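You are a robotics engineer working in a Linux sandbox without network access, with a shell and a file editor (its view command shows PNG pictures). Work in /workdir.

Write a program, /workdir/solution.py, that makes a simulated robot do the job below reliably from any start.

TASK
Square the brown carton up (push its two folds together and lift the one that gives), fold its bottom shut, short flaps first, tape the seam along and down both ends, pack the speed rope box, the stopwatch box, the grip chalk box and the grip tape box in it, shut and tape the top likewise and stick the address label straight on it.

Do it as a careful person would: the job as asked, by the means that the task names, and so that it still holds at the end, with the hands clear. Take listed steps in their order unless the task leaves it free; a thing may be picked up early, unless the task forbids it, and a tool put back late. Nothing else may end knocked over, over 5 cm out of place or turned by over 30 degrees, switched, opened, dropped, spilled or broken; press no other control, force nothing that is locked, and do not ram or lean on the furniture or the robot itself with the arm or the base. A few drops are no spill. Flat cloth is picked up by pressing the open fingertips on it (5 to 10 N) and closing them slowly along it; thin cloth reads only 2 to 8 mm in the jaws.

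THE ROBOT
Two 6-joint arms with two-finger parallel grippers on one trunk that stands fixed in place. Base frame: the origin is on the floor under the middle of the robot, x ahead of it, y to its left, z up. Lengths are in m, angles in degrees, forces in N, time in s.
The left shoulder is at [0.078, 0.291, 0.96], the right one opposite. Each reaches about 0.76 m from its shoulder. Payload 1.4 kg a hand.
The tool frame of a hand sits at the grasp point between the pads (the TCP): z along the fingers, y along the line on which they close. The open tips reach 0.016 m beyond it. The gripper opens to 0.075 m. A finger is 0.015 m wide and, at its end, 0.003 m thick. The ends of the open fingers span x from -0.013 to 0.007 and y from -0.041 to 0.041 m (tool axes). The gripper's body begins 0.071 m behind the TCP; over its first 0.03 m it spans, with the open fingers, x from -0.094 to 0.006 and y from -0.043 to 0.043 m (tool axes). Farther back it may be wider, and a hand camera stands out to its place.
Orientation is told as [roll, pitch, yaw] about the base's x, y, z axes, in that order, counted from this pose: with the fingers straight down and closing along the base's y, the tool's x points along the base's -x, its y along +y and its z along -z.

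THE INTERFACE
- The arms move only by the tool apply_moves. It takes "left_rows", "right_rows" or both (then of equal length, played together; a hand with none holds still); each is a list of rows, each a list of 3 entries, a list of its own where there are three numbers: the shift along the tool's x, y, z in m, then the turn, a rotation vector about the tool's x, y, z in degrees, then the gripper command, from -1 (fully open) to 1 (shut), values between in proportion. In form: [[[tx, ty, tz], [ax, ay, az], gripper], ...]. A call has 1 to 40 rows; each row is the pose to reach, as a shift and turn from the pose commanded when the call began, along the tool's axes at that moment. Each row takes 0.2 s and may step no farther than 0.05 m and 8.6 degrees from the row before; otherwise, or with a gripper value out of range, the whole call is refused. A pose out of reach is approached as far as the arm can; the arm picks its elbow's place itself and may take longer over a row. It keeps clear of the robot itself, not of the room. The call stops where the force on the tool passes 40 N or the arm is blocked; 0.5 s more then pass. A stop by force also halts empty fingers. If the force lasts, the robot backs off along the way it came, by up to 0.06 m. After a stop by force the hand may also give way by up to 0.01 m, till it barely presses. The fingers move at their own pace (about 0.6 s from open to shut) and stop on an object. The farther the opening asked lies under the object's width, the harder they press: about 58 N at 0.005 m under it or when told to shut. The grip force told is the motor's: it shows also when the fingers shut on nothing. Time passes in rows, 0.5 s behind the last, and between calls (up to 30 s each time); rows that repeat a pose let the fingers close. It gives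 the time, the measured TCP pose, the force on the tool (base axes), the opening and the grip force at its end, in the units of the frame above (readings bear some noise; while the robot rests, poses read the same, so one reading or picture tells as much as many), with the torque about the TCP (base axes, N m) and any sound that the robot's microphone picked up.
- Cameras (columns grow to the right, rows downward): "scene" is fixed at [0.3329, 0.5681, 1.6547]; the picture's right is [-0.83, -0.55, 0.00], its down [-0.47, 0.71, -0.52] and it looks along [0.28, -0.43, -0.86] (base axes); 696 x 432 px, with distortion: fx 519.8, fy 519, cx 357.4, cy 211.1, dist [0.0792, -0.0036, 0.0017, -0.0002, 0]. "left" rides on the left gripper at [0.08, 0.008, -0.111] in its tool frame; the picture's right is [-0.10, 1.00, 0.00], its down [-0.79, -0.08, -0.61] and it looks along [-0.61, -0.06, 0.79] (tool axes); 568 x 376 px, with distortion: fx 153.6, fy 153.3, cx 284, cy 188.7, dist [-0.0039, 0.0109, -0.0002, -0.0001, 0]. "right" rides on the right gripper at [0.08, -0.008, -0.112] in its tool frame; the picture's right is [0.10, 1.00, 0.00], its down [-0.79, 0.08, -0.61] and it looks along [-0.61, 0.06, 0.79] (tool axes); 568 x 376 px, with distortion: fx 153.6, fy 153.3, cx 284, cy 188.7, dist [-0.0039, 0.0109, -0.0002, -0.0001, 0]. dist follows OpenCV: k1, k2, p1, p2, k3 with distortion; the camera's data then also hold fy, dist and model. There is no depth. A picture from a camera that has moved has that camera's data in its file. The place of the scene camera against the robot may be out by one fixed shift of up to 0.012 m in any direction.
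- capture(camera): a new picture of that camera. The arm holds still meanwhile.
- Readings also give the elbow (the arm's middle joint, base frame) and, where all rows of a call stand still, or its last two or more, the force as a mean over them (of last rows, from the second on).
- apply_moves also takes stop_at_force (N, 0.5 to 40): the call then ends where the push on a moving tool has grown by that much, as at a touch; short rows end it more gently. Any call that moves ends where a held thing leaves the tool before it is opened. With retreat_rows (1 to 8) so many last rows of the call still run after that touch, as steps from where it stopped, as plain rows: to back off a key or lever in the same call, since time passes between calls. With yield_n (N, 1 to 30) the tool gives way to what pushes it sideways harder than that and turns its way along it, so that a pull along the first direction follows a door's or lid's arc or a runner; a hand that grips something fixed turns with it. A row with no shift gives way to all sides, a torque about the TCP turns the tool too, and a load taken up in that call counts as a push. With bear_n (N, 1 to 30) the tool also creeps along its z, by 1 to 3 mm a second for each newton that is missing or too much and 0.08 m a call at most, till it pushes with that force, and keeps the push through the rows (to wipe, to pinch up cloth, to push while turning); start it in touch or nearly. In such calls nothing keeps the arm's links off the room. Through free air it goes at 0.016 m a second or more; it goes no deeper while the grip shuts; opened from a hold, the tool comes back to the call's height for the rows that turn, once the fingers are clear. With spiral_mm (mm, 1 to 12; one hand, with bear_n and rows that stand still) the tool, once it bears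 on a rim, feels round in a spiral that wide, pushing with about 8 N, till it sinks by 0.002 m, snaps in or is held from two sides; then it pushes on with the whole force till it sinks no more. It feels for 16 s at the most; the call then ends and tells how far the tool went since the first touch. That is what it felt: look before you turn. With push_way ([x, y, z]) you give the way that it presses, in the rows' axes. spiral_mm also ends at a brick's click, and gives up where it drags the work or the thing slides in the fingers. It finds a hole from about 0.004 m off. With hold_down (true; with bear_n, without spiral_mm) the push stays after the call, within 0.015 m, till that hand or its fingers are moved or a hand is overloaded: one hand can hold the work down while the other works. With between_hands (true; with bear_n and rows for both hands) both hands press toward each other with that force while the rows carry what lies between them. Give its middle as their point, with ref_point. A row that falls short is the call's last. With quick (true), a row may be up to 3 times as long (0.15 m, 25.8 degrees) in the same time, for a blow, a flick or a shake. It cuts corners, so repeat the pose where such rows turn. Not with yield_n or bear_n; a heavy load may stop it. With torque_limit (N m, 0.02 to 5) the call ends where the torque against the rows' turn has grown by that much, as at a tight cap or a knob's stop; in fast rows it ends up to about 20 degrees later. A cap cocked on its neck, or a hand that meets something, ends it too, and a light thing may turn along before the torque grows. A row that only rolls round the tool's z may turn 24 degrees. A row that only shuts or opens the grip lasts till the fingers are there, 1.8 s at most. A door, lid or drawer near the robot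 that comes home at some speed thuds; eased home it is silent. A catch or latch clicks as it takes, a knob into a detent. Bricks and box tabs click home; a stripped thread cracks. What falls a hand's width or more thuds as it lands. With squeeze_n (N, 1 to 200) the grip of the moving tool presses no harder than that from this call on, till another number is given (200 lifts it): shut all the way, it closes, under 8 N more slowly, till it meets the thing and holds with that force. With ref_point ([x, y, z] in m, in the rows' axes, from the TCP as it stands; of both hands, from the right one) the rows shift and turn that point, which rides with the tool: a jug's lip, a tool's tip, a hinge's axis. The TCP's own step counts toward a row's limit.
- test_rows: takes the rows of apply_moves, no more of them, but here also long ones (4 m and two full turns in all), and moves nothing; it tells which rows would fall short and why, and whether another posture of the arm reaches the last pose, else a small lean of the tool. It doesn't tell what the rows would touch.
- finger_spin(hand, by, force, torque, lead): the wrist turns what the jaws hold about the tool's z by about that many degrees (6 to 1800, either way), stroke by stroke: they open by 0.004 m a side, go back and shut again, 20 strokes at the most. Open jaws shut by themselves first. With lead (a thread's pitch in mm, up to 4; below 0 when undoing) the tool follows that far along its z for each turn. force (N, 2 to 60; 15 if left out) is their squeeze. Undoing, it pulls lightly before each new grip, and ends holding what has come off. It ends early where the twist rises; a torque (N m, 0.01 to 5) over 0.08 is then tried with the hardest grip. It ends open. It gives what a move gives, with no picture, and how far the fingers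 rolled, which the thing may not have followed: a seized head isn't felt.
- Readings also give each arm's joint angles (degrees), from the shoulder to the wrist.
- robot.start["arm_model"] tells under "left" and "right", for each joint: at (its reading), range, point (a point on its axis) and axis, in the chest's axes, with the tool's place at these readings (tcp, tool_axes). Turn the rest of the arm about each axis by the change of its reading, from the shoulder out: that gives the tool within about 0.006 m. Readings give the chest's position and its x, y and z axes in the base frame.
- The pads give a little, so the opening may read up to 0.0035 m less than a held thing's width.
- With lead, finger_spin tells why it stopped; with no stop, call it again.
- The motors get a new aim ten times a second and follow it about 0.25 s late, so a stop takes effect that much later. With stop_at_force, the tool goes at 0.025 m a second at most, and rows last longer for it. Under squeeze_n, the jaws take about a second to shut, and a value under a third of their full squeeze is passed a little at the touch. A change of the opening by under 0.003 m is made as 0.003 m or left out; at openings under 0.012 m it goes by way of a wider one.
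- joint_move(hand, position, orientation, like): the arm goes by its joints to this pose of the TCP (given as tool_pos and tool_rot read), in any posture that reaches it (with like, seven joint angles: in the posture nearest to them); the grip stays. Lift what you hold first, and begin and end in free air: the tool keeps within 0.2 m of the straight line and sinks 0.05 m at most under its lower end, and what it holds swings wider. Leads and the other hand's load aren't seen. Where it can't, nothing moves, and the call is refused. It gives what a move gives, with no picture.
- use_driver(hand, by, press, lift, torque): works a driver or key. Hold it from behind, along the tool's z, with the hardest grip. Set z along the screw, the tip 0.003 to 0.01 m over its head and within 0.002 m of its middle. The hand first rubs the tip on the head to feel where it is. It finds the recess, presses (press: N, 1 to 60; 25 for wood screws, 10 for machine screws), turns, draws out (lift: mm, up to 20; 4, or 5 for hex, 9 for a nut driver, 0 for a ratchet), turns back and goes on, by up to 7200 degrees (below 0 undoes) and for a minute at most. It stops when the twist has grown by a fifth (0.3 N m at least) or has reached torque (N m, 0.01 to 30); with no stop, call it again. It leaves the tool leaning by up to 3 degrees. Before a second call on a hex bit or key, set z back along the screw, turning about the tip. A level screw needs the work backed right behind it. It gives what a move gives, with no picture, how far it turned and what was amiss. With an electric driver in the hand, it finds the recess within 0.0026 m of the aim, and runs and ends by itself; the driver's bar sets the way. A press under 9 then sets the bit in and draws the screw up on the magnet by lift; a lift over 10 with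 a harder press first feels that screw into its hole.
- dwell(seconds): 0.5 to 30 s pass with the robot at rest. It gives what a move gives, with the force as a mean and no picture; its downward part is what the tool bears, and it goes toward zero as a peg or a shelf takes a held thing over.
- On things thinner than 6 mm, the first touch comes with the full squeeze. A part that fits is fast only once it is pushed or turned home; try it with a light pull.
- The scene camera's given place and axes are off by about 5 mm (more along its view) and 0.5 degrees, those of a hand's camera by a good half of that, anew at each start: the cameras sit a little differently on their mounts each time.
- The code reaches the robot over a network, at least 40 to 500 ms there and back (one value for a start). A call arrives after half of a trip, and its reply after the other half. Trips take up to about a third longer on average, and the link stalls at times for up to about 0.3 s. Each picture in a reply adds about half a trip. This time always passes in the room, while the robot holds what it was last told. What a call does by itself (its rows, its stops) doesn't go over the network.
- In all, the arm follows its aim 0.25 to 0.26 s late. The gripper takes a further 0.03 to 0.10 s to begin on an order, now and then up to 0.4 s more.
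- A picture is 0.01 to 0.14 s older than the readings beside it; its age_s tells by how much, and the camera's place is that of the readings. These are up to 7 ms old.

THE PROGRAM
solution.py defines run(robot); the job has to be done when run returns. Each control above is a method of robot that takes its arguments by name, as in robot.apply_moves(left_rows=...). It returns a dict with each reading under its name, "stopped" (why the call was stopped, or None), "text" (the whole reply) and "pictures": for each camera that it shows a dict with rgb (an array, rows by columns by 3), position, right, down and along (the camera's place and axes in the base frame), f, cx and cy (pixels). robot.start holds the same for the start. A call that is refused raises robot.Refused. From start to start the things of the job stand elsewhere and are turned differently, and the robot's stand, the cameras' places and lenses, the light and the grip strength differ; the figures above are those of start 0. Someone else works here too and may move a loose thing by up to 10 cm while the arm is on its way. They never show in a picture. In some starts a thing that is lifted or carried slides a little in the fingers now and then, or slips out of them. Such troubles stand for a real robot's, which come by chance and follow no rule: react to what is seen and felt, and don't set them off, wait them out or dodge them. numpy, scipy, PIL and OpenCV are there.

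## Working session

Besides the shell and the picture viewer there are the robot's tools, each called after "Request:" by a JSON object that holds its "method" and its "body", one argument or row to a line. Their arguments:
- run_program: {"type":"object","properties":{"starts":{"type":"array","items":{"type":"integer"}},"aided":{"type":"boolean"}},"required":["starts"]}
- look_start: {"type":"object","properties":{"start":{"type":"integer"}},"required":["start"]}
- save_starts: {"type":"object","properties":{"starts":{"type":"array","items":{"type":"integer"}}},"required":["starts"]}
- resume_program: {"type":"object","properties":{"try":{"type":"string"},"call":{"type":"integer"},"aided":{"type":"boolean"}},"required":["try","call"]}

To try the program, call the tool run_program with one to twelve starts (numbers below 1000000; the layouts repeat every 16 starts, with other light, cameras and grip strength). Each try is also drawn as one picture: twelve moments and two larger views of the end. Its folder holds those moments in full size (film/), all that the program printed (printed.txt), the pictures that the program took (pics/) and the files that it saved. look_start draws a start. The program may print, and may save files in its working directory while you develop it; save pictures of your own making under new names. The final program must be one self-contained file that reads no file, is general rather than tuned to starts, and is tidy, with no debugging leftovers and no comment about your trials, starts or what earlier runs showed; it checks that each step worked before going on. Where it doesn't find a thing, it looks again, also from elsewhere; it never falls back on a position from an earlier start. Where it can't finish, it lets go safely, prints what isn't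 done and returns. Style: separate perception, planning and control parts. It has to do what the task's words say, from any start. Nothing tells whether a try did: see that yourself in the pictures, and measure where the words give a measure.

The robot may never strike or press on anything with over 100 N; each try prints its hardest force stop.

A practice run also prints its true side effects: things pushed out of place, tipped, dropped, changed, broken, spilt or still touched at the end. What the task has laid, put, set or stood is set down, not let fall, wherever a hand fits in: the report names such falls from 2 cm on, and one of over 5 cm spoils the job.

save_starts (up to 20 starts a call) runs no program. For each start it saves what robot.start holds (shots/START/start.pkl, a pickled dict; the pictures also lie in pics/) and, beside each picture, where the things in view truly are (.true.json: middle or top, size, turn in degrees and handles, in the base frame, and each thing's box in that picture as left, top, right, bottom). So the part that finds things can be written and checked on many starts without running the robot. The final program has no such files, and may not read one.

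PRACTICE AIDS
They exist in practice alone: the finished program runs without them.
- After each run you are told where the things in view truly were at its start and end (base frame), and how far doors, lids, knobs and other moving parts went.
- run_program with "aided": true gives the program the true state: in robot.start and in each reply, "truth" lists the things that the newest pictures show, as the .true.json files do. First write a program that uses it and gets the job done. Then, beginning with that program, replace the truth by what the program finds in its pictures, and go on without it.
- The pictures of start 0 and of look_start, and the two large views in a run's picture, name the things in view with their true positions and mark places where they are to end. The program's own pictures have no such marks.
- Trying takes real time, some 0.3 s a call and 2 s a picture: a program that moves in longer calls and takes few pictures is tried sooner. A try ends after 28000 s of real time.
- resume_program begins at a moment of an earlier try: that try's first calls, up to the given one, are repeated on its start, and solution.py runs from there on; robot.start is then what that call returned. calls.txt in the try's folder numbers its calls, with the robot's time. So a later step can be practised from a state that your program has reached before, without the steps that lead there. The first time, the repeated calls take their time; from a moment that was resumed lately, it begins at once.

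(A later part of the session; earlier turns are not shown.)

Request:
{"method": "run_program", "body": {
  "starts": [64,65,67,69,72,73,76,77,78]
}}

```text
start 64: the program ran to its end; ended at 2028 s after 759 calls; force stops 0; side effects: none; picture: runs/113_start64/film.png
truly, at the start (base frame, m): brown carton middle [0.466, 0.002, 0.724], turned -81.0 degrees; speed rope box middle [0.679, 0.26, 0.738], turned -22.0 degrees; brown carton inside top [0.424, -0.004, 0.8], turned -81.0 degrees; stopwatch box middle [0.445, 0.216, 0.734], turned -116.0 degrees; grip chalk box middle [0.757, 0.123, 0.738], turned -25.0 degrees; grip tape box middle [0.513, 0.374, 0.737], turned 161.0 degrees; address label middle [0.783, -0.256, 0.795], turned -75.0 degrees; brown carton back bottom flap middle [0.403, -0.159, 0.733], turned to 0.0 degrees (shut 90.0, open 0.0); brown carton front bottom flap middle [0.381, -0.011, 0.724], turned to 0.0 degrees (shut 90.0, open 0.0); brown carton left bottom flap middle [0.381, 0.014, 0.73], turned to 0.0 degrees (shut 90.0, open 0.0); brown carton right bottom flap middle [0.411, -0.183, 0.726], turned to -0.0 degrees (shut 90.0, open 0.0); brown carton back wall middle [0.488, -0.146, 0.733], turned to 178.0 degrees (shut 90.0, open 0.0); brown carton left wall middle [0.462, 0.027, 0.73], turned to 2.0 degrees (shut 90.0, open 0.0); brown carton right wall middle [0.492, -0.171, 0.726], turned to 2.0 degrees (shut 90.0, open 0.0); brown carton left top flap middle [0.544, 0.039, 0.73], turned to 0.0 degrees (shut 90.0, open 0.0); brown carton back top flap middle [0.574, -0.133, 0.733], turned to 0.0 degrees (shut 90.0, open 0.0)
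truly, at the end (base frame, m): brown carton middle [0.5, -0.14, 0.772], turned -178.0 degrees; address label middle [0.501, -0.095, 0.822], turned -90.0 degrees; red tape gun middle [0.572, -0.446, 0.749], turned 10.0 degrees; brown carton front top flap middle [0.499, -0.102, 0.82], turned to 90.2 degrees (shut 90.0, open 0.0); brown carton right top flap middle [0.434, -0.066, 0.816], turned to 89.9 degrees (shut 90.0, open 0.0); brown carton right wall middle [0.395, -0.067, 0.772], turned to 89.7 degrees (shut 90.0, open 0.0); brown carton left top flap middle [0.561, -0.061, 0.816], turned to 89.9 degrees (shut 90.0, open 0.0); brown carton back top flap middle [0.496, -0.025, 0.82], turned to 90.2 degrees (shut 90.0, open 0.0); game ball middle [0.455, -0.715, 0.733], turned 90.0 degrees
truly, parts that move: brown carton back bottom flap turns from 90 (shut) to 0 (open) degrees: 0 at the start, -14.3 to 90.3 on the way, 90 at the end; brown carton front bottom flap turns from 90 (shut) to 0 (open) degrees: 0 at the start, -11 to 90.3 on the way, 90 at the end; brown carton left bottom flap turns from 90 (shut) to 0 (open) degrees: 0 at the start, 0 to 134.9 on the way, 89.7 at the end; brown carton right bottom flap turns from 90 (shut) to 0 (open) degrees: -0 at the start, -0 to 132.7 on the way, 89.7 at the end; brown carton back wall turns from 90 (shut) to 0 (open) degrees: 178 at the start, 45 to 178 on the way, 90.3 at the end; brown carton left wall turns from 90 (shut) to 0 (open) degrees: 2 at the start, 2 to 135 on the way, 89.7 at the end; brown carton right wall turns from 90 (shut) to 0 (open) degrees: 2 at the start, 2 to 135 on the way, 89.7 at the end; brown carton left top flap turns from 90 (shut) to 0 (open) degrees: 0 at the start, 0 to 122.5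 on the way, 89.9 at the end

start 65: the program ran to its end; ended at 2102 s after 775 calls; force stops 0; side effects: none; picture: runs/113_start65/film.png
truly, at the start (base frame, m): brown carton middle [0.435, -0.14, 0.724], turned -70.0 degrees; speed rope box middle [0.369, 0.236, 0.738], turned 163.0 degrees; brown carton inside top [0.395, -0.154, 0.8], turned -70.0 degrees; stopwatch box middle [0.359, 0.11, 0.734], turned 106.0 degrees; grip chalk box middle [0.458, 0.129, 0.738], turned -37.0 degrees; grip tape box middle [0.627, -0.068, 0.737], turned -94.0 degrees; address label middle [0.678, -0.369, 0.795], turned -96.0 degrees; brown carton front bottom flap middle [0.353, -0.169, 0.724], turned to 0.0 degrees (shut 90.0, open 0.0); brown carton left bottom flap middle [0.349, -0.144, 0.73], turned to 0.0 degrees (shut 90.0, open 0.0); brown carton back bottom flap middle [0.404, -0.31, 0.733], turned to 0.0 degrees (shut 90.0, open 0.0); brown carton right bottom flap middle [0.416, -0.332, 0.726], turned to -0.0 degrees (shut 90.0, open 0.0); brown carton left wall middle [0.426, -0.116, 0.73], turned to 2.0 degrees (shut 90.0, open 0.0); brown carton back wall middle [0.485, -0.281, 0.733], turned to 178.0 degrees (shut 90.0, open 0.0); brown carton left top flap middle [0.504, -0.088, 0.73], turned to 0.0 degrees (shut 90.0, open 0.0); brown carton front top flap middle [0.516, -0.111, 0.724], turned to 0.0 degrees (shut 90.0, open 0.0); brown carton back top flap middle [0.566, -0.252, 0.733], turned to 0.0 degrees (shut 90.0, open 0.0)
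truly, at the end (base frame, m): brown carton middle [0.488, -0.146, 0.772], turned -177.0 degrees; address label middle [0.485, -0.103, 0.822], turned -88.0 degrees; brown carton front top flap middle [0.486, -0.108, 0.82], turned to 90.2 degrees (shut 90.0, open 0.0); red tape gun middle [0.507, -0.573, 0.749], turned -5.0 degrees; brown carton right top flap middle [0.421, -0.072, 0.816], turned to 89.9 degrees (shut 90.0, open 0.0); brown carton right wall middle [0.383, -0.074, 0.772], turned to 89.7 degrees (shut 90.0, open 0.0); brown carton left top flap middle [0.548, -0.066, 0.816], turned to 89.9 degrees (shut 90.0, open 0.0); brown carton back top flap middle [0.482, -0.031, 0.82], turned to 90.2 degrees (shut 90.0, open 0.0); label feeder middle [0.718, -0.374, 0.757], turned -96.0 degrees; brown carton left wall middle [0.586, -0.064, 0.772], turned to 89.7 degrees (shut 90.0, open 0.0)
truly, parts that move: brown carton front bottom flap turns from 90 (shut) to 0 (open) degrees: 0 at the start, -8.7 to 90.3 on the way, 90 at the end; brown carton left bottom flap turns from 90 (shut) to 0 (open) degrees: 0 at the start, 0 to 136.6 on the way, 89.7 at the end; brown carton back bottom flap turns from 90 (shut) to 0 (open) degrees: 0 at the start, -10.2 to 90.3 on the way, 90 at the end; brown carton right bottom flap turns from 90 (shut) to 0 (open) degrees: -0 at the start, -0 to 136.8 on the way, 89.7 at the end; brown carton left wall turns from 90 (shut) to 0 (open) degrees: 2 at the start, 2 to 135 on the way, 89.7 at the end; brown carton back wall turns from 90 (shut) to 0 (open) degrees: 178 at the start, 45 to 178 on the way, 90.3 at the end; brown carton left top flap turns from 90 (shut) to 0 (open) degrees: 0 at the start, 0 to 124.7 on the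 way, 89.9 at the end; brown carton front top flap turns from 90 (shut) to 0 (open) degrees: 0 at the start, -126.6 to 90.3 on the way, 90.2 at the end
While trying to move the grip tape box: the fingers did not get hold of the grip tape box
While trying to square the carton up: stopped in row 7 (right hand): the held thing left the tool; the commanded pose is now the measured one

start 67: the program ran to its end; ended at 2041 s after 742 calls; force stops 0; side effects: none; picture: runs/113_start67/film.png
truly, at the start (base frame, m): brown carton middle [0.482, -0.024, 0.724], turned -102.0 degrees; speed rope box middle [0.516, 0.324, 0.738], turned 65.0 degrees; brown carton inside top [0.441, -0.016, 0.8], turned -102.0 degrees; stopwatch box middle [0.387, 0.178, 0.735], turned 100.0 degrees; grip chalk box middle [0.701, -0.032, 0.738], turned -16.0 degrees; grip tape box middle [0.638, 0.22, 0.737], turned 117.0 degrees; address label middle [0.746, -0.263, 0.795], turned -77.0 degrees; brown carton back bottom flap middle [0.367, -0.153, 0.733], turned to 0.0 degrees (shut 90.0, open 0.0); brown carton back wall middle [0.451, -0.171, 0.733], turned to 178.0 degrees (shut 90.0, open 0.0); brown carton front bottom flap middle [0.397, -0.007, 0.724], turned to 0.0 degrees (shut 90.0, open 0.0); brown carton left bottom flap middle [0.406, 0.017, 0.73], turned to 0.0 degrees (shut 90.0, open 0.0); brown carton back top flap middle [0.536, -0.189, 0.733], turned to 0.0 degrees (shut 90.0, open 0.0); brown carton left wall middle [0.487, 0.0, 0.73], turned to 2.0 degrees (shut 90.0, open 0.0); brown carton front top flap middle [0.566, -0.042, 0.724], turned to 0.0 degrees (shut 90.0, open 0.0); brown carton left top flap middle [0.568, -0.017,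 0.73], turned to 0.0 degrees (shut 90.0, open 0.0); red tape gun middle [0.51, -0.421, 0.749], turned 1.0 degrees
truly, at the end (base frame, m): brown carton middle [0.498, -0.139, 0.772], turned 180.0 degrees; address label middle [0.498, -0.096, 0.822], turned -92.0 degrees; red tape gun middle [0.51, -0.428, 0.749], turned 1.0 degrees; brown carton front top flap middle [0.498, -0.1, 0.82], turned to 90.2 degrees (shut 90.0, open 0.0); brown carton right top flap middle [0.434, -0.062, 0.816], turned to 89.9 degrees (shut 90.0, open 0.0); brown carton right wall middle [0.396, -0.062, 0.772], turned to 89.7 degrees (shut 90.0, open 0.0); brown carton left top flap middle [0.561, -0.062, 0.816], turned to 89.9 degrees (shut 90.0, open 0.0); game ball middle [0.405, -0.715, 0.733], turned 90.0 degrees; brown carton back top flap middle [0.497, -0.023, 0.82], turned to 90.2 degrees (shut 90.0, open 0.0)
truly, parts that move: brown carton back bottom flap turns from 90 (shut) to 0 (open) degrees: 0 at the start, -15.6 to 90.3 on the way, 90 at the end; brown carton back wall turns from 90 (shut) to 0 (open) degrees: 178 at the start, 45 to 178 on the way, 90.3 at the end; brown carton front bottom flap turns from 90 (shut) to 0 (open) degrees: 0 at the start, -10.7 to 90.3 on the way, 90 at the end; brown carton left bottom flap turns from 90 (shut) to 0 (open) degrees: 0 at the start, 0 to 136.2 on the way, 89.7 at the end; brown carton back top flap turns from 90 (shut) to 0 (open) degrees: 0 at the start, -122.5 to 90.3 on the way, 90.2 at the end; brown carton left wall turns from 90 (shut) to 0 (open) degrees: 2 at the start, 2 to 135 on the way, 89.7 at the end; brown carton front top flap turns from 90 (shut) to 0 (open) degrees: 0 at the start, -123.9 to 90.3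 on the way, 90.2 at the end; brown carton left top flap turns from 90 (shut) to 0 (open) degrees: 0 at the start, 0 to 124 on the way, 89.9 at the end

start 69: the program ran to its end; ended at 1981 s after 802 calls; force stops 1, the hardest at 40 N; side effects: none; picture: runs/113_start69/film.png
truly, at the start (base frame, m): brown carton middle [0.406, -0.024, 0.724], turned -109.0 degrees; speed rope box middle [0.364, 0.33, 0.738], turned 129.0 degrees; brown carton inside top [0.367, -0.01, 0.8], turned -109.0 degrees; stopwatch box middle [0.37, 0.186, 0.735], turned 110.0 degrees; grip chalk box middle [0.507, 0.194, 0.738], turned -17.0 degrees; grip tape box middle [0.543, 0.324, 0.737], turned 36.0 degrees; address label middle [0.619, -0.237, 0.795], turned -106.0 degrees; brown carton back bottom flap middle [0.275, -0.137, 0.733], turned to 0.0 degrees (shut 90.0, open 0.0); brown carton back wall middle [0.357, -0.165, 0.733], turned to 178.0 degrees (shut 90.0, open 0.0); brown carton front bottom flap middle [0.325, 0.005, 0.724], turned to 0.0 degrees (shut 90.0, open 0.0); brown carton left bottom flap middle [0.337, 0.027, 0.73], turned to 0.0 degrees (shut 90.0, open 0.0); brown carton left wall middle [0.415, 0.0, 0.73], turned to 2.0 degrees (shut 90.0, open 0.0); brown carton back top flap middle [0.438, -0.194, 0.733], turned to 0.0 degrees (shut 90.0, open 0.0); brown carton front top flap middle [0.488, -0.053, 0.724], turned to 0.0 degrees (shut 90.0, open 0.0); brown carton left top flap middle [0.493, -0.028, 0.73], turned to 0.0 degrees (shut 90.0, open 0.0); label feeder middle [0.658, -0.248, 0.757], turned -106.0 degrees
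truly, at the end (base frame, m): brown carton middle [0.461, -0.043, 0.772], turned -179.0 degrees; address label middle [0.457, -0.002, 0.822], turned -89.0 degrees; red tape gun middle [0.485, -0.467, 0.749], turned -6.0 degrees; brown carton back wall middle [0.458, 0.111, 0.772], turned to 90.2 degrees (shut 90.0, open 0.0); brown carton back top flap middle [0.459, 0.073, 0.82], turned to 90.2 degrees (shut 90.0, open 0.0); label feeder middle [0.658, -0.249, 0.757], turned -106.0 degrees; brown carton left top flap middle [0.524, 0.035, 0.816], turned to 89.9 degrees (shut 90.0, open 0.0); brown carton front top flap middle [0.461, -0.004, 0.82], turned to 90.2 degrees (shut 90.0, open 0.0); brown carton right wall middle [0.358, 0.032, 0.772], turned to 89.8 degrees (shut 90.0, open 0.0); game ball middle [0.305, -0.715, 0.733], turned 90.0 degrees
truly, parts that move: brown carton back bottom flap turns from 90 (shut) to 0 (open) degrees: 0 at the start, -15.4 to 90.3 on the way, 90 at the end; brown carton back wall turns from 90 (shut) to 0 (open) degrees: 178 at the start, 45 to 178 on the way, 90.2 at the end; brown carton front bottom flap turns from 90 (shut) to 0 (open) degrees: 0 at the start, -10.7 to 90.3 on the way, 90 at the end; brown carton left bottom flap turns from 90 (shut) to 0 (open) degrees: 0 at the start, 0 to 133.4 on the way, 89.7 at the end; brown carton left wall turns from 90 (shut) to 0 (open) degrees: 2 at the start, 2 to 135 on the way, 89.8 at the end; brown carton back top flap turns from 90 (shut) to 0 (open) degrees: 0 at the start, -122.3 to 90.3 on the way, 90.2 at the end; brown carton front top flap turns from 90 (shut) to 0 (open) degrees: 0 at the start, -126.8 to 90.3 on the way, 90.2 at the end; brown carton left top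 flap turns from 90 (shut) to 0 (open) degrees: 0 at the start, 0 to 128.2 on the way, 89.9 at the end
While trying to square the carton up: stopped in row 12 (right hand): the force on the tool passed its limit at 40 N (the readings are from after the stop); the commanded pose is now the measured one
While trying to move the speed rope box: the fingers met something

start 72: the program ran to its end; ended at 2051 s after 819 calls; force stops 0; side effects: none; picture: runs/113_start72/film.png
truly, at the start (base frame, m): brown carton middle [0.39, 0.089, 0.724], turned -19.0 degrees; speed rope box middle [0.444, 0.363, 0.738], turned 121.0 degrees; brown carton inside top [0.377, 0.049, 0.8], turned -19.0 degrees; stopwatch box middle [0.288, 0.41, 0.734], turned 177.0 degrees; grip chalk box middle [0.266, 0.265, 0.738], turned -44.0 degrees; grip tape box middle [0.566, 0.263, 0.737], turned -171.0 degrees; address label middle [0.589, -0.187, 0.795], turned -101.0 degrees; brown carton left bottom flap middle [0.34, 0.019, 0.73], turned to 0.0 degrees (shut 90.0, open 0.0); brown carton front bottom flap middle [0.363, 0.007, 0.724], turned to 0.0 degrees (shut 90.0, open 0.0); brown carton left wall middle [0.367, 0.097, 0.73], turned to 2.0 degrees (shut 90.0, open 0.0); brown carton left top flap middle [0.393, 0.175, 0.73], turned to 0.0 degrees (shut 90.0, open 0.0); brown carton front top flap middle [0.418, 0.171, 0.724], turned to 0.0 degrees (shut 90.0, open 0.0); brown carton back bottom flap middle [0.504, -0.041, 0.733], turned to 0.0 degrees (shut 90.0, open 0.0); brown carton back wall middle [0.532, 0.041, 0.733], turned to 178.0 degrees (shut 90.0, open 0.0); brown carton back top flap middle [0.56, 0.122, 0.733], turned to 0.0 degrees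 (shut 90.0, open 0.0)
truly, at the end (base frame, m): brown carton middle [0.47, -0.015, 0.772], turned 178.0 degrees; brown carton inside top [0.472, 0.062, 0.73], turned 178.0 degrees; address label middle [0.471, 0.027, 0.822], turned -93.0 degrees; red tape gun middle [0.519, -0.397, 0.749], turned 15.0 degrees; brown carton back top flap middle [0.472, 0.101, 0.82], turned to 90.2 degrees (shut 90.0, open 0.0); brown carton back wall middle [0.473, 0.139, 0.772], turned to 90.4 degrees (shut 90.0, open 0.0); brown carton right top flap middle [0.408, 0.064, 0.816], turned to 89.9 degrees (shut 90.0, open 0.0); brown carton left top flap middle [0.535, 0.06, 0.816], turned to 89.9 degrees (shut 90.0, open 0.0); game ball middle [0.305, -0.665, 0.733], turned 90.0 degrees; brown carton right wall middle [0.37, 0.065, 0.772], turned to 89.6 degrees (shut 90.0, open 0.0); label feeder middle [0.629, -0.195, 0.757], turned -101.0 degrees; rod grip middle [0.395, -0.692, 0.73], turned -32.0 degrees; brown carton front top flap middle [0.471, 0.023, 0.82], turned to 90.2 degrees (shut 90.0, open 0.0); carton leaflet middle [0.755, 0.201, 0.853], turned -85.0 degrees; brown carton left wall middle [0.573, 0.059, 0.772], turned to 89.6 degrees (shut 90.0, open 0.0); striker rod middle [0.49, -0.742, 0.763], turned 90.0 degrees
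truly, parts that move: brown carton left bottom flap turns from 90 (shut) to 0 (open) degrees: 0 at the start, 0 to 133.5 on the way, 89.7 at the end; brown carton front bottom flap turns from 90 (shut) to 0 (open) degrees: 0 at the start, -9.5 to 90.3 on the way, 90 at the end; brown carton left wall turns from 90 (shut) to 0 (open) degrees: 2 at the start, 2 to 135 on the way, 89.6 at the end; brown carton left top flap turns from 90 (shut) to 0 (open) degrees: 0 at the start, 0 to 130.9 on the way, 89.9 at the end; brown carton front top flap turns from 90 (shut) to 0 (open) degrees: 0 at the start, -127.7 to 90.3 on the way, 90.2 at the end; brown carton back bottom flap turns from 90 (shut) to 0 (open) degrees: 0 at the start, -12.1 to 90.3 on the way, 90 at the end; brown carton back wall turns from 90 (shut) to 0 (open) degrees: 178 at the start, 45 to 178 on the way, 90.4 at the end; brown carton back top flap turns from 90 (shut) to 0 (open) degrees: 0 at the start, -126.6 to 90.3 on the way, 90.2 at the end

start 73: the program ran to its end; ended at 2362 s after 864 calls; force stops 1, the hardest at 40 N; side effects: none; picture: runs/113_start73/film.png
truly, at the start (base frame, m): brown carton middle [0.385, 0.005, 0.724], turned -90.0 degrees; speed rope box middle [0.447, 0.346, 0.738], turned 101.0 degrees; brown carton inside top [0.343, 0.005, 0.8], turned -90.0 degrees; stopwatch box middle [0.315, 0.2, 0.734], turned 3.0 degrees; grip chalk box middle [0.476, 0.181, 0.738], turned 15.0 degrees; grip tape box middle [0.598, 0.126, 0.737], turned -85.0 degrees; address label middle [0.586, -0.26, 0.795], turned -90.0 degrees; brown carton back bottom flap middle [0.299, -0.145, 0.733], turned to 0.0 degrees (shut 90.0, open 0.0); brown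 carton right bottom flap middle [0.303, -0.17, 0.726], turned to -0.0 degrees (shut 90.0, open 0.0); brown carton front bottom flap middle [0.299, 0.005, 0.724], turned to 0.0 degrees (shut 90.0, open 0.0); brown carton left bottom flap middle [0.303, 0.03, 0.73], turned to 0.0 degrees (shut 90.0, open 0.0); brown carton back wall middle [0.385, -0.145, 0.733], turned to 178.0 degrees (shut 90.0, open 0.0); brown carton right wall middle [0.385, -0.17, 0.726], turned to 2.0 degrees (shut 90.0, open 0.0); brown carton left wall middle [0.385, 0.03, 0.73], turned to 2.0 degrees (shut 90.0, open 0.0); brown carton back top flap middle [0.471, -0.145, 0.733], turned to 0.0 degrees (shut 90.0, open 0.0); brown carton left top flap middle [0.467, 0.03, 0.73], turned to 0.0 degrees (shut 90.0, open 0.0)
truly, at the end (base frame, m): brown carton middle [0.465, -0.133, 0.772], turned -178.0 degrees; address label middle [0.461, -0.089, 0.822], turned -89.0 degrees; red tape gun middle [0.416, -0.428, 0.749], turned 10.0 degrees; brown carton front top flap middle [0.464, -0.095, 0.82], turned to 90.2 degrees (shut 90.0, open 0.0); label feeder middle [0.626, -0.26, 0.757], turned -90.0 degrees; brown carton right top flap middle [0.399, -0.057, 0.816], turned to 89.9 degrees (shut 90.0, open 0.0); brown carton left top flap middle [0.526, -0.054, 0.816], turned to 89.9 degrees (shut 90.0, open 0.0); brown carton right wall middle [0.36, -0.059, 0.772], turned to 89.4 degrees (shut 90.0, open 0.0); brown carton back top flap middle [0.46, -0.017, 0.82], turned to 90.2 degrees (shut 90.0, open 0.0); game ball middle [0.305, -0.715, 0.733], turned 90.0 degrees; brown carton back wall middle [0.459, 0.021, 0.772], turned to 90.6 degrees (shut 90.0, open 0.0); rod grip middle [0.395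, -0.742, 0.73], turned -32.0 degrees
truly, parts that move: brown carton back bottom flap turns from 90 (shut) to 0 (open) degrees: 0 at the start, -17.5 to 90.3 on the way, 90 at the end; brown carton right bottom flap turns from 90 (shut) to 0 (open) degrees: -0 at the start, -0 to 137.6 on the way, 89.7 at the end; brown carton front bottom flap turns from 90 (shut) to 0 (open) degrees: 0 at the start, -9.3 to 90.3 on the way, 90 at the end; brown carton left bottom flap turns from 90 (shut) to 0 (open) degrees: 0 at the start, 0 to 136.5 on the way, 89.7 at the end; brown carton back wall turns from 90 (shut) to 0 (open) degrees: 178 at the start, 45 to 178 on the way, 90.6 at the end; brown carton right wall turns from 90 (shut) to 0 (open) degrees: 2 at the start, 2 to 135 on the way, 89.4 at the end; brown carton left wall turns from 90 (shut) to 0 (open) degrees: 2 at the start, 2 to 135 on the way, 89.4 at the end; brown carton back top flap turns from 90 (shut) to 0 (open) degrees: 0 at the start, -122.6 to 90.3 on the way, 90.2 at the end
While trying to square the carton up: stopped in row 9 (right hand): the force on the tool passed its limit at 40 N (the readings are from after the stop); the commanded pose is now the measured one
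While trying to tape the seam: stopped in row 8 (right hand): the held thing left the tool; the commanded pose is now the measured one
While trying to pack the speed rope box: stopped in row 6 (right hand): the held thing left the tool; the commanded pose is now the measured one

start 76: the program ran to its end; ended at 2077 s after 770 calls; force stops 0; side effects: none; picture: runs/113_start76/film.png
truly, at the start (base frame, m): brown carton middle [0.404, -0.101, 0.724], turned -85.0 degrees; speed rope box middle [0.399, 0.189, 0.738], turned -15.0 degrees; brown carton inside top [0.362, -0.105, 0.8], turned -85.0 degrees; stopwatch box middle [0.326, 0.07, 0.734], turned 14.0 degrees; grip chalk box middle [0.511, 0.079, 0.738], turned 163.0 degrees; grip tape box middle [0.606, -0.246, 0.738], turned -134.0 degrees; address label middle [0.67, -0.438, 0.795], turned -81.0 degrees; brown carton back bottom flap middle [0.33, -0.258, 0.733], turned to 0.0 degrees (shut 90.0, open 0.0); brown carton back wall middle [0.416, -0.251, 0.733], turned to 178.0 degrees (shut 90.0, open 0.0); brown carton front bottom flap middle [0.318, -0.108, 0.724], turned to 0.0 degrees (shut 90.0, open 0.0); brown carton left bottom flap middle [0.32, -0.083, 0.73], turned to 0.0 degrees (shut 90.0, open 0.0); brown carton left wall middle [0.402, -0.076, 0.73], turned to 2.0 degrees (shut 90.0, open 0.0); brown carton back top flap middle [0.502, -0.244, 0.733], turned to 0.0 degrees (shut 90.0, open 0.0); brown carton front top flap middle [0.49, -0.095, 0.724], turned to 0.0 degrees (shut 90.0, open 0.0); brown carton left top flap middle [0.484, -0.07, 0.73], turned to 0.0 degrees (shut 90.0, open 0.0); red tape gun middle [0.461, -0.564, 0.749], turned 24.0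 degrees
truly, at the end (base frame, m): brown carton middle [0.482, -0.154, 0.772], turned -176.0 degrees; address label middle [0.482, -0.112, 0.822], turned -88.0 degrees; red tape gun middle [0.46, -0.564, 0.749], turned 24.0 degrees; brown carton front top flap middle [0.479, -0.116, 0.82], turned to 90.3 degrees (shut 90.0, open 0.0); brown carton right top flap middle [0.413, -0.081, 0.816], turned to 89.9 degrees (shut 90.0, open 0.0); brown carton left top flap middle [0.54, -0.073, 0.816], turned to 89.9 degrees (shut 90.0, open 0.0); brown carton right wall middle [0.375, -0.084, 0.772], turned to 89.6 degrees (shut 90.0, open 0.0); label feeder middle [0.71, -0.432, 0.757], turned -81.0 degrees; brown carton back top flap middle [0.473, -0.039, 0.82], turned to 90.2 degrees (shut 90.0, open 0.0); brown carton left wall middle [0.578, -0.071, 0.772], turned to 89.6 degrees (shut 90.0, open 0.0)
truly, parts that move: brown carton back bottom flap turns from 90 (shut) to 0 (open) degrees: 0 at the start, -12.1 to 90.3 on the way, 90 at the end; brown carton back wall turns from 90 (shut) to 0 (open) degrees: 178 at the start, 45 to 178 on the way, 90.4 at the end; brown carton front bottom flap turns from 90 (shut) to 0 (open) degrees: 0 at the start, -8.8 to 90.3 on the way, 90 at the end; brown carton left bottom flap turns from 90 (shut) to 0 (open) degrees: 0 at the start, 0 to 131.6 on the way, 89.7 at the end; brown carton left wall turns from 90 (shut) to 0 (open) degrees: 2 at the start, 2 to 135 on the way, 89.6 at the end; brown carton back top flap turns from 90 (shut) to 0 (open) degrees: 0 at the start, -126.7 to 90.3 on the way, 90.2 at the end; brown carton front top flap turns from 90 (shut) to 0 (open) degrees: 0 at the start, -123.6 to 90.3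 on the way, 90.3 at the end; brown carton left top flap turns from 90 (shut) to 0 (open) degrees: 0 at the start, 0 to 125.3 on the way, 89.9 at the end
While trying to move the speed rope box: the fingers met something

start 77: the program ran to its end; ended at 2137 s after 830 calls; force stops 1, the hardest at 40 N; side effects: none; picture: runs/113_start77/film.png
truly, at the start (base frame, m): brown carton middle [0.402, 0.04, 0.724], turned -74.0 degrees; speed rope box middle [0.36, 0.389, 0.738], turned -102.0 degrees; brown carton inside top [0.361, 0.029, 0.8], turned -74.0 degrees; stopwatch box middle [0.279, 0.241, 0.734], turned -53.0 degrees; grip chalk box middle [0.454, 0.314, 0.738], turned -107.0 degrees; grip tape box middle [0.518, 0.232, 0.737], turned 2.0 degrees; address label middle [0.62, -0.181, 0.795], turned -97.0 degrees; brown carton front bottom flap middle [0.319, 0.017, 0.724], turned to 0.0 degrees (shut 90.0, open 0.0); brown carton left bottom flap middle [0.315, 0.042, 0.73], turned to 0.0 degrees (shut 90.0, open 0.0); brown carton back bottom flap middle [0.359, -0.128, 0.733], turned to 0.0 degrees (shut 90.0, open 0.0); brown carton left wall middle [0.395, 0.064, 0.73], turned to 2.0 degrees (shut 90.0, open 0.0); brown carton back wall middle [0.443, -0.104, 0.733], turned to 178.0 degrees (shut 90.0, open 0.0); brown carton left top flap middle [0.474, 0.087, 0.73], turned to 0.0 degrees (shut 90.0, open 0.0); brown carton front top flap middle [0.485, 0.064, 0.724], turned to 0.0 degrees (shut 90.0, open 0.0); brown carton back top flap middle [0.526, -0.08, 0.733], turned to 0.0 degrees (shut 90.0, open 0.0); red tape gun middle [0.467, -0.393, 0.749], turned 18.0 degrees
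truly, at the end (base frame, m): brown carton middle [0.435, -0.087, 0.772], turned 145.0 degrees; address label middle [0.62, -0.181, 0.795], turned -97.0 degrees; red tape gun middle [0.469, -0.393, 0.749], turned 18.0 degrees; brown carton front top flap middle [0.457, -0.056, 0.82], turned to 90.2 degrees (shut 90.0, open 0.0); brown carton left top flap middle [0.53, -0.06, 0.816], turned to 89.8 degrees (shut 90.0, open 0.0); label feeder middle [0.66, -0.187, 0.757], turned -97.0 degrees; game ball middle [0.305, -0.665, 0.733], turned 90.0 degrees; brown carton left wall middle [0.562, -0.082, 0.772], turned to 89.0 degrees (shut 90.0, open 0.0); rod grip middle [0.395, -0.692, 0.73], turned -32.0 degrees; brown carton front bottom flap middle [0.457, -0.056, 0.724], turned to 90.0 degrees (shut 90.0, open 0.0); brown carton right top flap middle [0.426, 0.014, 0.816], turned to 89.8 degrees (shut 90.0, open 0.0); brown carton right wall middle [0.395, 0.035, 0.772], turned to 89.0 degrees (shut 90.0, open 0.0); brown carton back top flap middle [0.499, 0.009, 0.82], turned to 90.2 degrees (shut 90.0, open 0.0); striker rod middle [0.49, -0.742, 0.763], turned 90.0 degrees
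truly, parts that move: brown carton front bottom flap turns from 90 (shut) to 0 (open) degrees: 0 at the start, -9.2 to 90.3 on the way, 90 at the end; brown carton left bottom flap turns from 90 (shut) to 0 (open) degrees: 0 at the start, 0 to 133 on the way, 89.7 at the end; brown carton back bottom flap turns from 90 (shut) to 0 (open) degrees: 0 at the start, -17.2 to 90.3 on the way, 90 at the end; brown carton left wall turns from 90 (shut) to 0 (open) degrees: 2 at the start, 2 to 135 on the way, 89 at the end; brown carton back wall turns from 90 (shut) to 0 (open) degrees: 178 at the start, 45 to 178 on the way, 91 at the end; brown carton left top flap turns from 90 (shut) to 0 (open) degrees: 0 at the start, 0 to 131 on the way, 89.8 at the end; brown carton front top flap turns from 90 (shut) to 0 (open) degrees: 0 at the start, -119.7 to 90.3 on the way, 90.2 at the end; brown carton back top flap turns from 90 (shut) to 0 (open) degrees: 0 at the start, -120.4 to 90.3 on the way, 90.2 at the end
While trying to square the carton up: stopped in row 9 (right hand): the force on the tool passed its limit at 40 N (the readings are from after the stop); the commanded pose is now the measured one
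While trying to move the carton: stopped in row 11 (right hand): the arm was blocked (hand on something outside); the commanded pose is now the measured one
While trying to move the carton: stopped in row 11 (right hand): the arm was blocked (hand on something outside); the commanded pose is now the measured one
While trying to move the carton: stopped in row 11 (right hand): the arm was blocked (hand on something outside); the commanded pose is now the measured one
While trying to move the carton: stopped in row 11 (right hand): the arm was blocked (hand on something outside); the commanded pose is now the measured one
While trying to move the carton: stopped in row 11 (right hand): the arm was blocked (hand on something outside); the commanded pose is now the measured one
Stopped: could not move the carton. Not done: sticking the label on.

start 78: the program ran to its end; ended at 2912 s after 1074 calls; force stops 0; side effects: none; picture: runs/113_start78/film.png
truly, at the start (base frame, m): speed rope box middle [0.452, 0.237, 0.738], turned 102.0 degrees; brown carton inside top [0.511, -0.134, 0.8], turned -120.0 degrees; stopwatch box middle [0.707, 0.259, 0.734], turned 60.0 degrees; grip chalk box middle [0.615, 0.141, 0.738], turned 45.0 degrees; grip tape box middle [0.742, 0.139, 0.737], turned -109.0 degrees; address label middle [0.802, -0.301, 0.795], turned -109.0 degrees; red tape gun middle [0.544, -0.493, 0.749], turned 10.0 degrees; game ball middle [0.455, -0.765, 0.733], turned 90.0 degrees; brown carton right wall middle [0.46, -0.307, 0.726], turned to 2.0 degrees (shut 90.0, open 0.0); brown carton right bottom flap middle [0.389, -0.266, 0.726], turned to -0.0 degrees (shut 90.0, open 0.0); brown carton right top flap middle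 [0.532, -0.348, 0.726], turned to -0.0 degrees (shut 90.0, open 0.0); brown carton back wall middle [0.473, -0.285, 0.733], turned to 178.0 degrees (shut 90.0, open 0.0); brown carton back bottom flap middle [0.398, -0.242, 0.733], turned to 0.0 degrees (shut 90.0, open 0.0); brown carton back top flap middle [0.548, -0.328, 0.733], turned to 0.0 degrees (shut 90.0, open 0.0); bearing clip middle [0.455, -0.829, 0.729], turned -90.0 degrees; rod grip middle [0.545, -0.792, 0.73], turned -32.0 degrees
truly, at the end (base frame, m): brown carton middle [0.484, -0.125, 0.772], turned -177.0 degrees; address label middle [0.477, -0.086, 0.822], turned -89.0 degrees; red tape gun middle [0.551, -0.496, 0.749], turned 11.0 degrees; brown carton front top flap middle [0.482, -0.087, 0.82], turned to 90.1 degrees (shut 90.0, open 0.0); brown carton right top flap middle [0.416, -0.052, 0.816], turned to 89.8 degrees (shut 90.0, open 0.0); brown carton right wall middle [0.378, -0.054, 0.772], turned to 89.6 degrees (shut 90.0, open 0.0); brown carton left top flap middle [0.543, -0.046, 0.816], turned to 89.8 degrees (shut 90.0, open 0.0); brown carton back top flap middle [0.477, -0.01, 0.82], turned to 90.1 degrees (shut 90.0, open 0.0)
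truly, parts that move: brown carton right wall turns from 90 (shut) to 0 (open) degrees: 2 at the start, 2 to 135 on the way, 89.6 at the end; brown carton right bottom flap turns from 90 (shut) to 0 (open) degrees: -0 at the start, -0 to 136.2 on the way, 89.7 at the end; brown carton right top flap turns from 90 (shut) to 0 (open) degrees: -0 at the start, -1.7 to 129 on the way, 89.8 at the end; brown carton back wall turns from 90 (shut) to 0 (open) degrees: 178 at the start, 45 to 178 on the way, 90.4 at the end; brown carton back bottom flap turns from 90 (shut) to 0 (open) degrees: 0 at the start, -14.3 to 90.3 on the way, 90 at the end; brown carton back top flap turns from 90 (shut) to 0 (open) degrees: 0 at the start, -130 to 90.3 on the way, 90.1 at the end; brown carton front bottom flap turns from 90 (shut) to 0 (open) degrees: 0 at the start, -9.5 to 90.3 on the way, 90 at the end; brown carton left bottom flap turns from 90 (shut) to 0 (open) degrees: 0 at the start, 0 to 128.4 on the way, 89.7 at the end
While trying to move the grip chalk box: stopped in row 6 (left hand): the held thing left the tool; the commanded pose is now the measured one
While trying to move the grip tape box: the fingers did not get hold of the grip tape box
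While trying to move the grip tape box: stopped in row 5 (left hand): the held thing left the tool; the commanded pose is now the measured one
While trying to move the grip tape box: stopped in row 5 (left hand): the held thing left the tool; the commanded pose is now the measured one
While trying to move the grip tape box: stopped in row 5 (left hand): the held thing left the tool; the commanded pose is now the measured one
While trying to move the grip tape box: stopped in row 5 (left hand): the held thing left the tool; the commanded pose is now the measured one
While trying to pack the grip tape box: could not move the grip tape box
While trying to move the stopwatch box: stopped in row 10 (left hand): the held thing left the tool; the commanded pose is now the measured one
While trying to put the tape gun back: stopped in row 5 (right hand): the held thing left the tool; the commanded pose is now the measured one
```

```bash
cd /workdir
ls runs/113_start77 runs/113_start77/film; tail -62 runs/113_start77/calls.txt | awk '{printf "%s:%s:%s  ",$1,$2,$4}'; ls runs/113_start77/pics | tail -12; sed -n '/^class Squaring/,/^class Erecting/p' dev/src/20_gestures.py; sed -n '/^def break_open/,/^def stand_on_its_head/p' dev/src/40_skills.py
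```

```text
runs/113_start77:
calls.txt
film
film.png
pics
printed.txt
solution.py

runs/113_start77/film:
00_0s.png
01_55s.png
02_145s.png
03_209s.png
04_326s.png
05_502s.png
06_769s.png
07_1004s.png
08_1239s.png
09_1453s.png
10_1791s.png
11_2137s.png
769:2021.0:apply_moves  770:2026.2:apply_moves  771:2028.3:apply_moves  772:2031.8:apply_moves  773:2032.8:joint_move  774:2033.7:joint_move  775:2035.3:apply_moves  776:2037.9:apply_moves  777:2039.5:apply_moves  778:2042.0:apply_moves  779:2042.3:capture  780:2042.8:capture  781:2045.5:apply_moves  782:2047.5:apply_moves  783:2049.7:apply_moves  784:2053.1:apply_moves  785:2054.1:joint_move  786:2055.1:joint_move  787:2056.6:apply_moves  788:2059.2:apply_moves  789:2060.8:apply_moves  790:2063.3:apply_moves  791:2063.7:capture  792:2064.2:capture  793:2067.0:apply_moves  794:2069.0:apply_moves  795:2071.2:apply_moves  796:2074.6:apply_moves  797:2075.6:joint_move  798:2076.6:joint_move  799:2078.1:apply_moves  800:2080.7:apply_moves  801:2082.2:apply_moves  802:2084.8:apply_moves  803:2085.1:capture  804:2085.7:capture  805:2088.3:apply_moves  806:2090.3:apply_moves  807:2092.4:apply_moves  808:2095.9:apply_moves  809:2096.9:joint_move  810:2097.8:joint_move  811:2099.5:apply_moves  812:2102.1:apply_moves  813:2103.7:apply_moves  814:2106.2:apply_moves  815:2106.6:capture  816:2107.1:capture  817:2110.0:apply_moves  818:2112.0:apply_moves  819:2114.2:apply_moves  820:2117.6:apply_moves  821:2118.6:joint_move  822:2119.5:joint_move  823:2121.1:apply_moves  824:2123.7:apply_moves  825:2125.2:apply_moves  826:2127.8:apply_moves  827:2128.2:capture  828:2128.7:capture  829:2133.4:apply_moves  830:2136.9:apply_moves  867_left.json
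867_left.png
868_right.json
868_right.png
880_left.json
880_left.png
881_right.json
881_right.png
892_left.json
892_left.png
893_right.json
893_right.png
class Squaring:
    """The left fingertip stops the left fold on the mat; the right hand pushes the other fold toward it and up.

    The flat carton gives only to a push at the height of its hinge, which is where the edge of one finger stands while the other
    rests on the mat. Once it is a little open, the fold is taken between the open fingertips."""

    FLAT = 2.0

    def __init__(self, carton):
        self.floor = Pose((*carton.hinge(3).at(0, 0, -carton.HINGE[3])[:2], MAT), rz(carton.pose.yaw))
        self.facing, self.along = self.floor.R @ rz(90), self.floor.R[:, 0]
        self.flat = carton.shear < 15
        self.start = self.FLAT if self.flat else carton.shear

    def stop(self, gap=0.0, push=FREE):
        return Way(at_tip(self.floor.at(-0.104 - gap, 0, 0), self.facing @ from_rpy(-43, 0, 0)), SHUT, push, loose=True)

    def diagonal(self, shear):
        return self.floor.R @ unit(vec(0.2 + 0.15 * cosd(shear), 0, 0.15 * sind(shear)))

    def fold(self, shear, push=FREE, gap=0.0):
        if self.flat:
            jaws, roll, on_wall, at = 0.008, 40, vec(0.15 + gap, 0, 0), TIP + 0.007 * Y
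        else:
            jaws, roll, at = 0.03, np.interp(shear, (90, 135), (36, 24)), TIP - 0.015 * Y
            on_wall = vec(0.137 + gap, 0, -np.interp(shear, (20, 50), (0.009, 0.004)) - gap * sind(shear))
        R = self.facing @ from_rpy(roll, -10 * (not self.flat), 0)
        return Way(Pose(self.floor.at(vec(0.1, 0, 0.0037) + ry(-shear) @ on_wall) - R @ at, R), jaws, push, at, loose=True)

    def raising(self, shear, force=4.0):
        """It takes a great force to break the flat carton open, and little afterward."""
        breaking = np.interp(shear, (17, 26, 40, 80), (force, min(force, 12), 8, 4))
        force = breaking if self.flat else min(4, 1.5 + (shear - self.start) / 12)
        return {"left": self.stop(0, 0.85 * force * (self.diagonal(shear) @ self.along) * self.along - 8 * Z),
                "right": self.fold(shear, -force * self.diagonal(shear) - np.interp(shear, (self.FLAT, 6), (4, 0)) * Z)}

    def overbending(self, shear):
        """Pressed from above, the tube stays in place by itself."""
        return self.fold(shear, -1.2 * self.along - 5 * Z)

    def around(self, pressed=False):
        """Both hands a little way off the folds."""
        return {"left": self.stop(0.007, -8 * Z * pressed),
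                "right": self.fold(self.start, -3 * Z * (pressed and self.flat), 0.012)}


class Erecting:
def break_open(worker):
    """While the carton only tilts and does not open, the fingertips stay as far apart as they were."""
    hands, squaring = worker.hands, take_by_the_folds(worker)
    lead, flat = functools.partial(lead_fold, hands, squaring), squaring.FLAT

    def span():
        return np.linalg.norm(hands.pose("left").at(TIP) - hands.pose("right").at(TIP))

    hands.together(*[squaring.raising(flat, force) for force in np.arange(2, 9, 0.5)], speed=0.04)
    for force in (15, 21, 27):
        lead(flat, flat, 9)
        squaring.floor -= (hands.lag("left") + hands.lag("right")) @ squaring.along / 2 * squaring.along
        lead(flat, flat, 9)
        wide = span()
        lead(flat, 10, 9)
        lead(10, 10, force, rest=3)
        lead(10, 38, force)
        if span() < wide - 0.01:
            lead(38, 78)
            leave_the_fold(hands, squaring, 78, 35)
            break
        lead(38, flat, 8)
    else:
        lead(flat, flat, 0)
    hands.move("left", Way(push=FREE), squaring.stop(0.03) + 0.05 * Z)
    worker.look("carton", *worker.carton.sheared(30, 3).likely_upsets())


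def overbend_folds(worker):
    """The creases keep more than half of their greatest bend."""
    hands, squaring = worker.hands, take_by_the_folds(worker)
    for start, goal in itertools.pairwise(np.linspace(squaring.start, 95, 3)):
        lead_fold(hands, squaring, start, goal)
    hands.move("right", squaring.overbending(100), speed=0.04, rest=3)
    hands.move("left", Way(push=FREE), squaring.stop(0.06) + 0.07 * Z, squaring.stop(0.16) + 0.18 * Z)
    hands.move("right", *[squaring.overbending(shear) for shear in np.linspace(100, 136, 8)[1:]], speed=0.04, rest=6)
    leave_the_fold(hands, squaring, 136, 88)
    worker.look("carton", *worker.carton.sheared(80, 3).likely_upsets())


def creasing_needs(lying, standing):
    erecting = Erecting(lying, standing)
    moments = [{"right": way} for way in erecting.ways()[2::2]]
    for hand, side in SIDE.items():
        holder = Way(side_pinch(standing, OTHER[hand], 2 + side), SHUT)
        moments += [{hand: short_flap_push(standing, hand, aside).way(angle, 0, *off), OTHER[hand]: holder}
                    for aside, angle, *off in ((0, 0, 0.06, 0.04), (ASIDE, 5), (ASIDE, 45), (0, 60), (0, 140))]
    return [standing, erecting.tilted(33, 1, 0)], moments


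def stand_on_its_head(worker):
```

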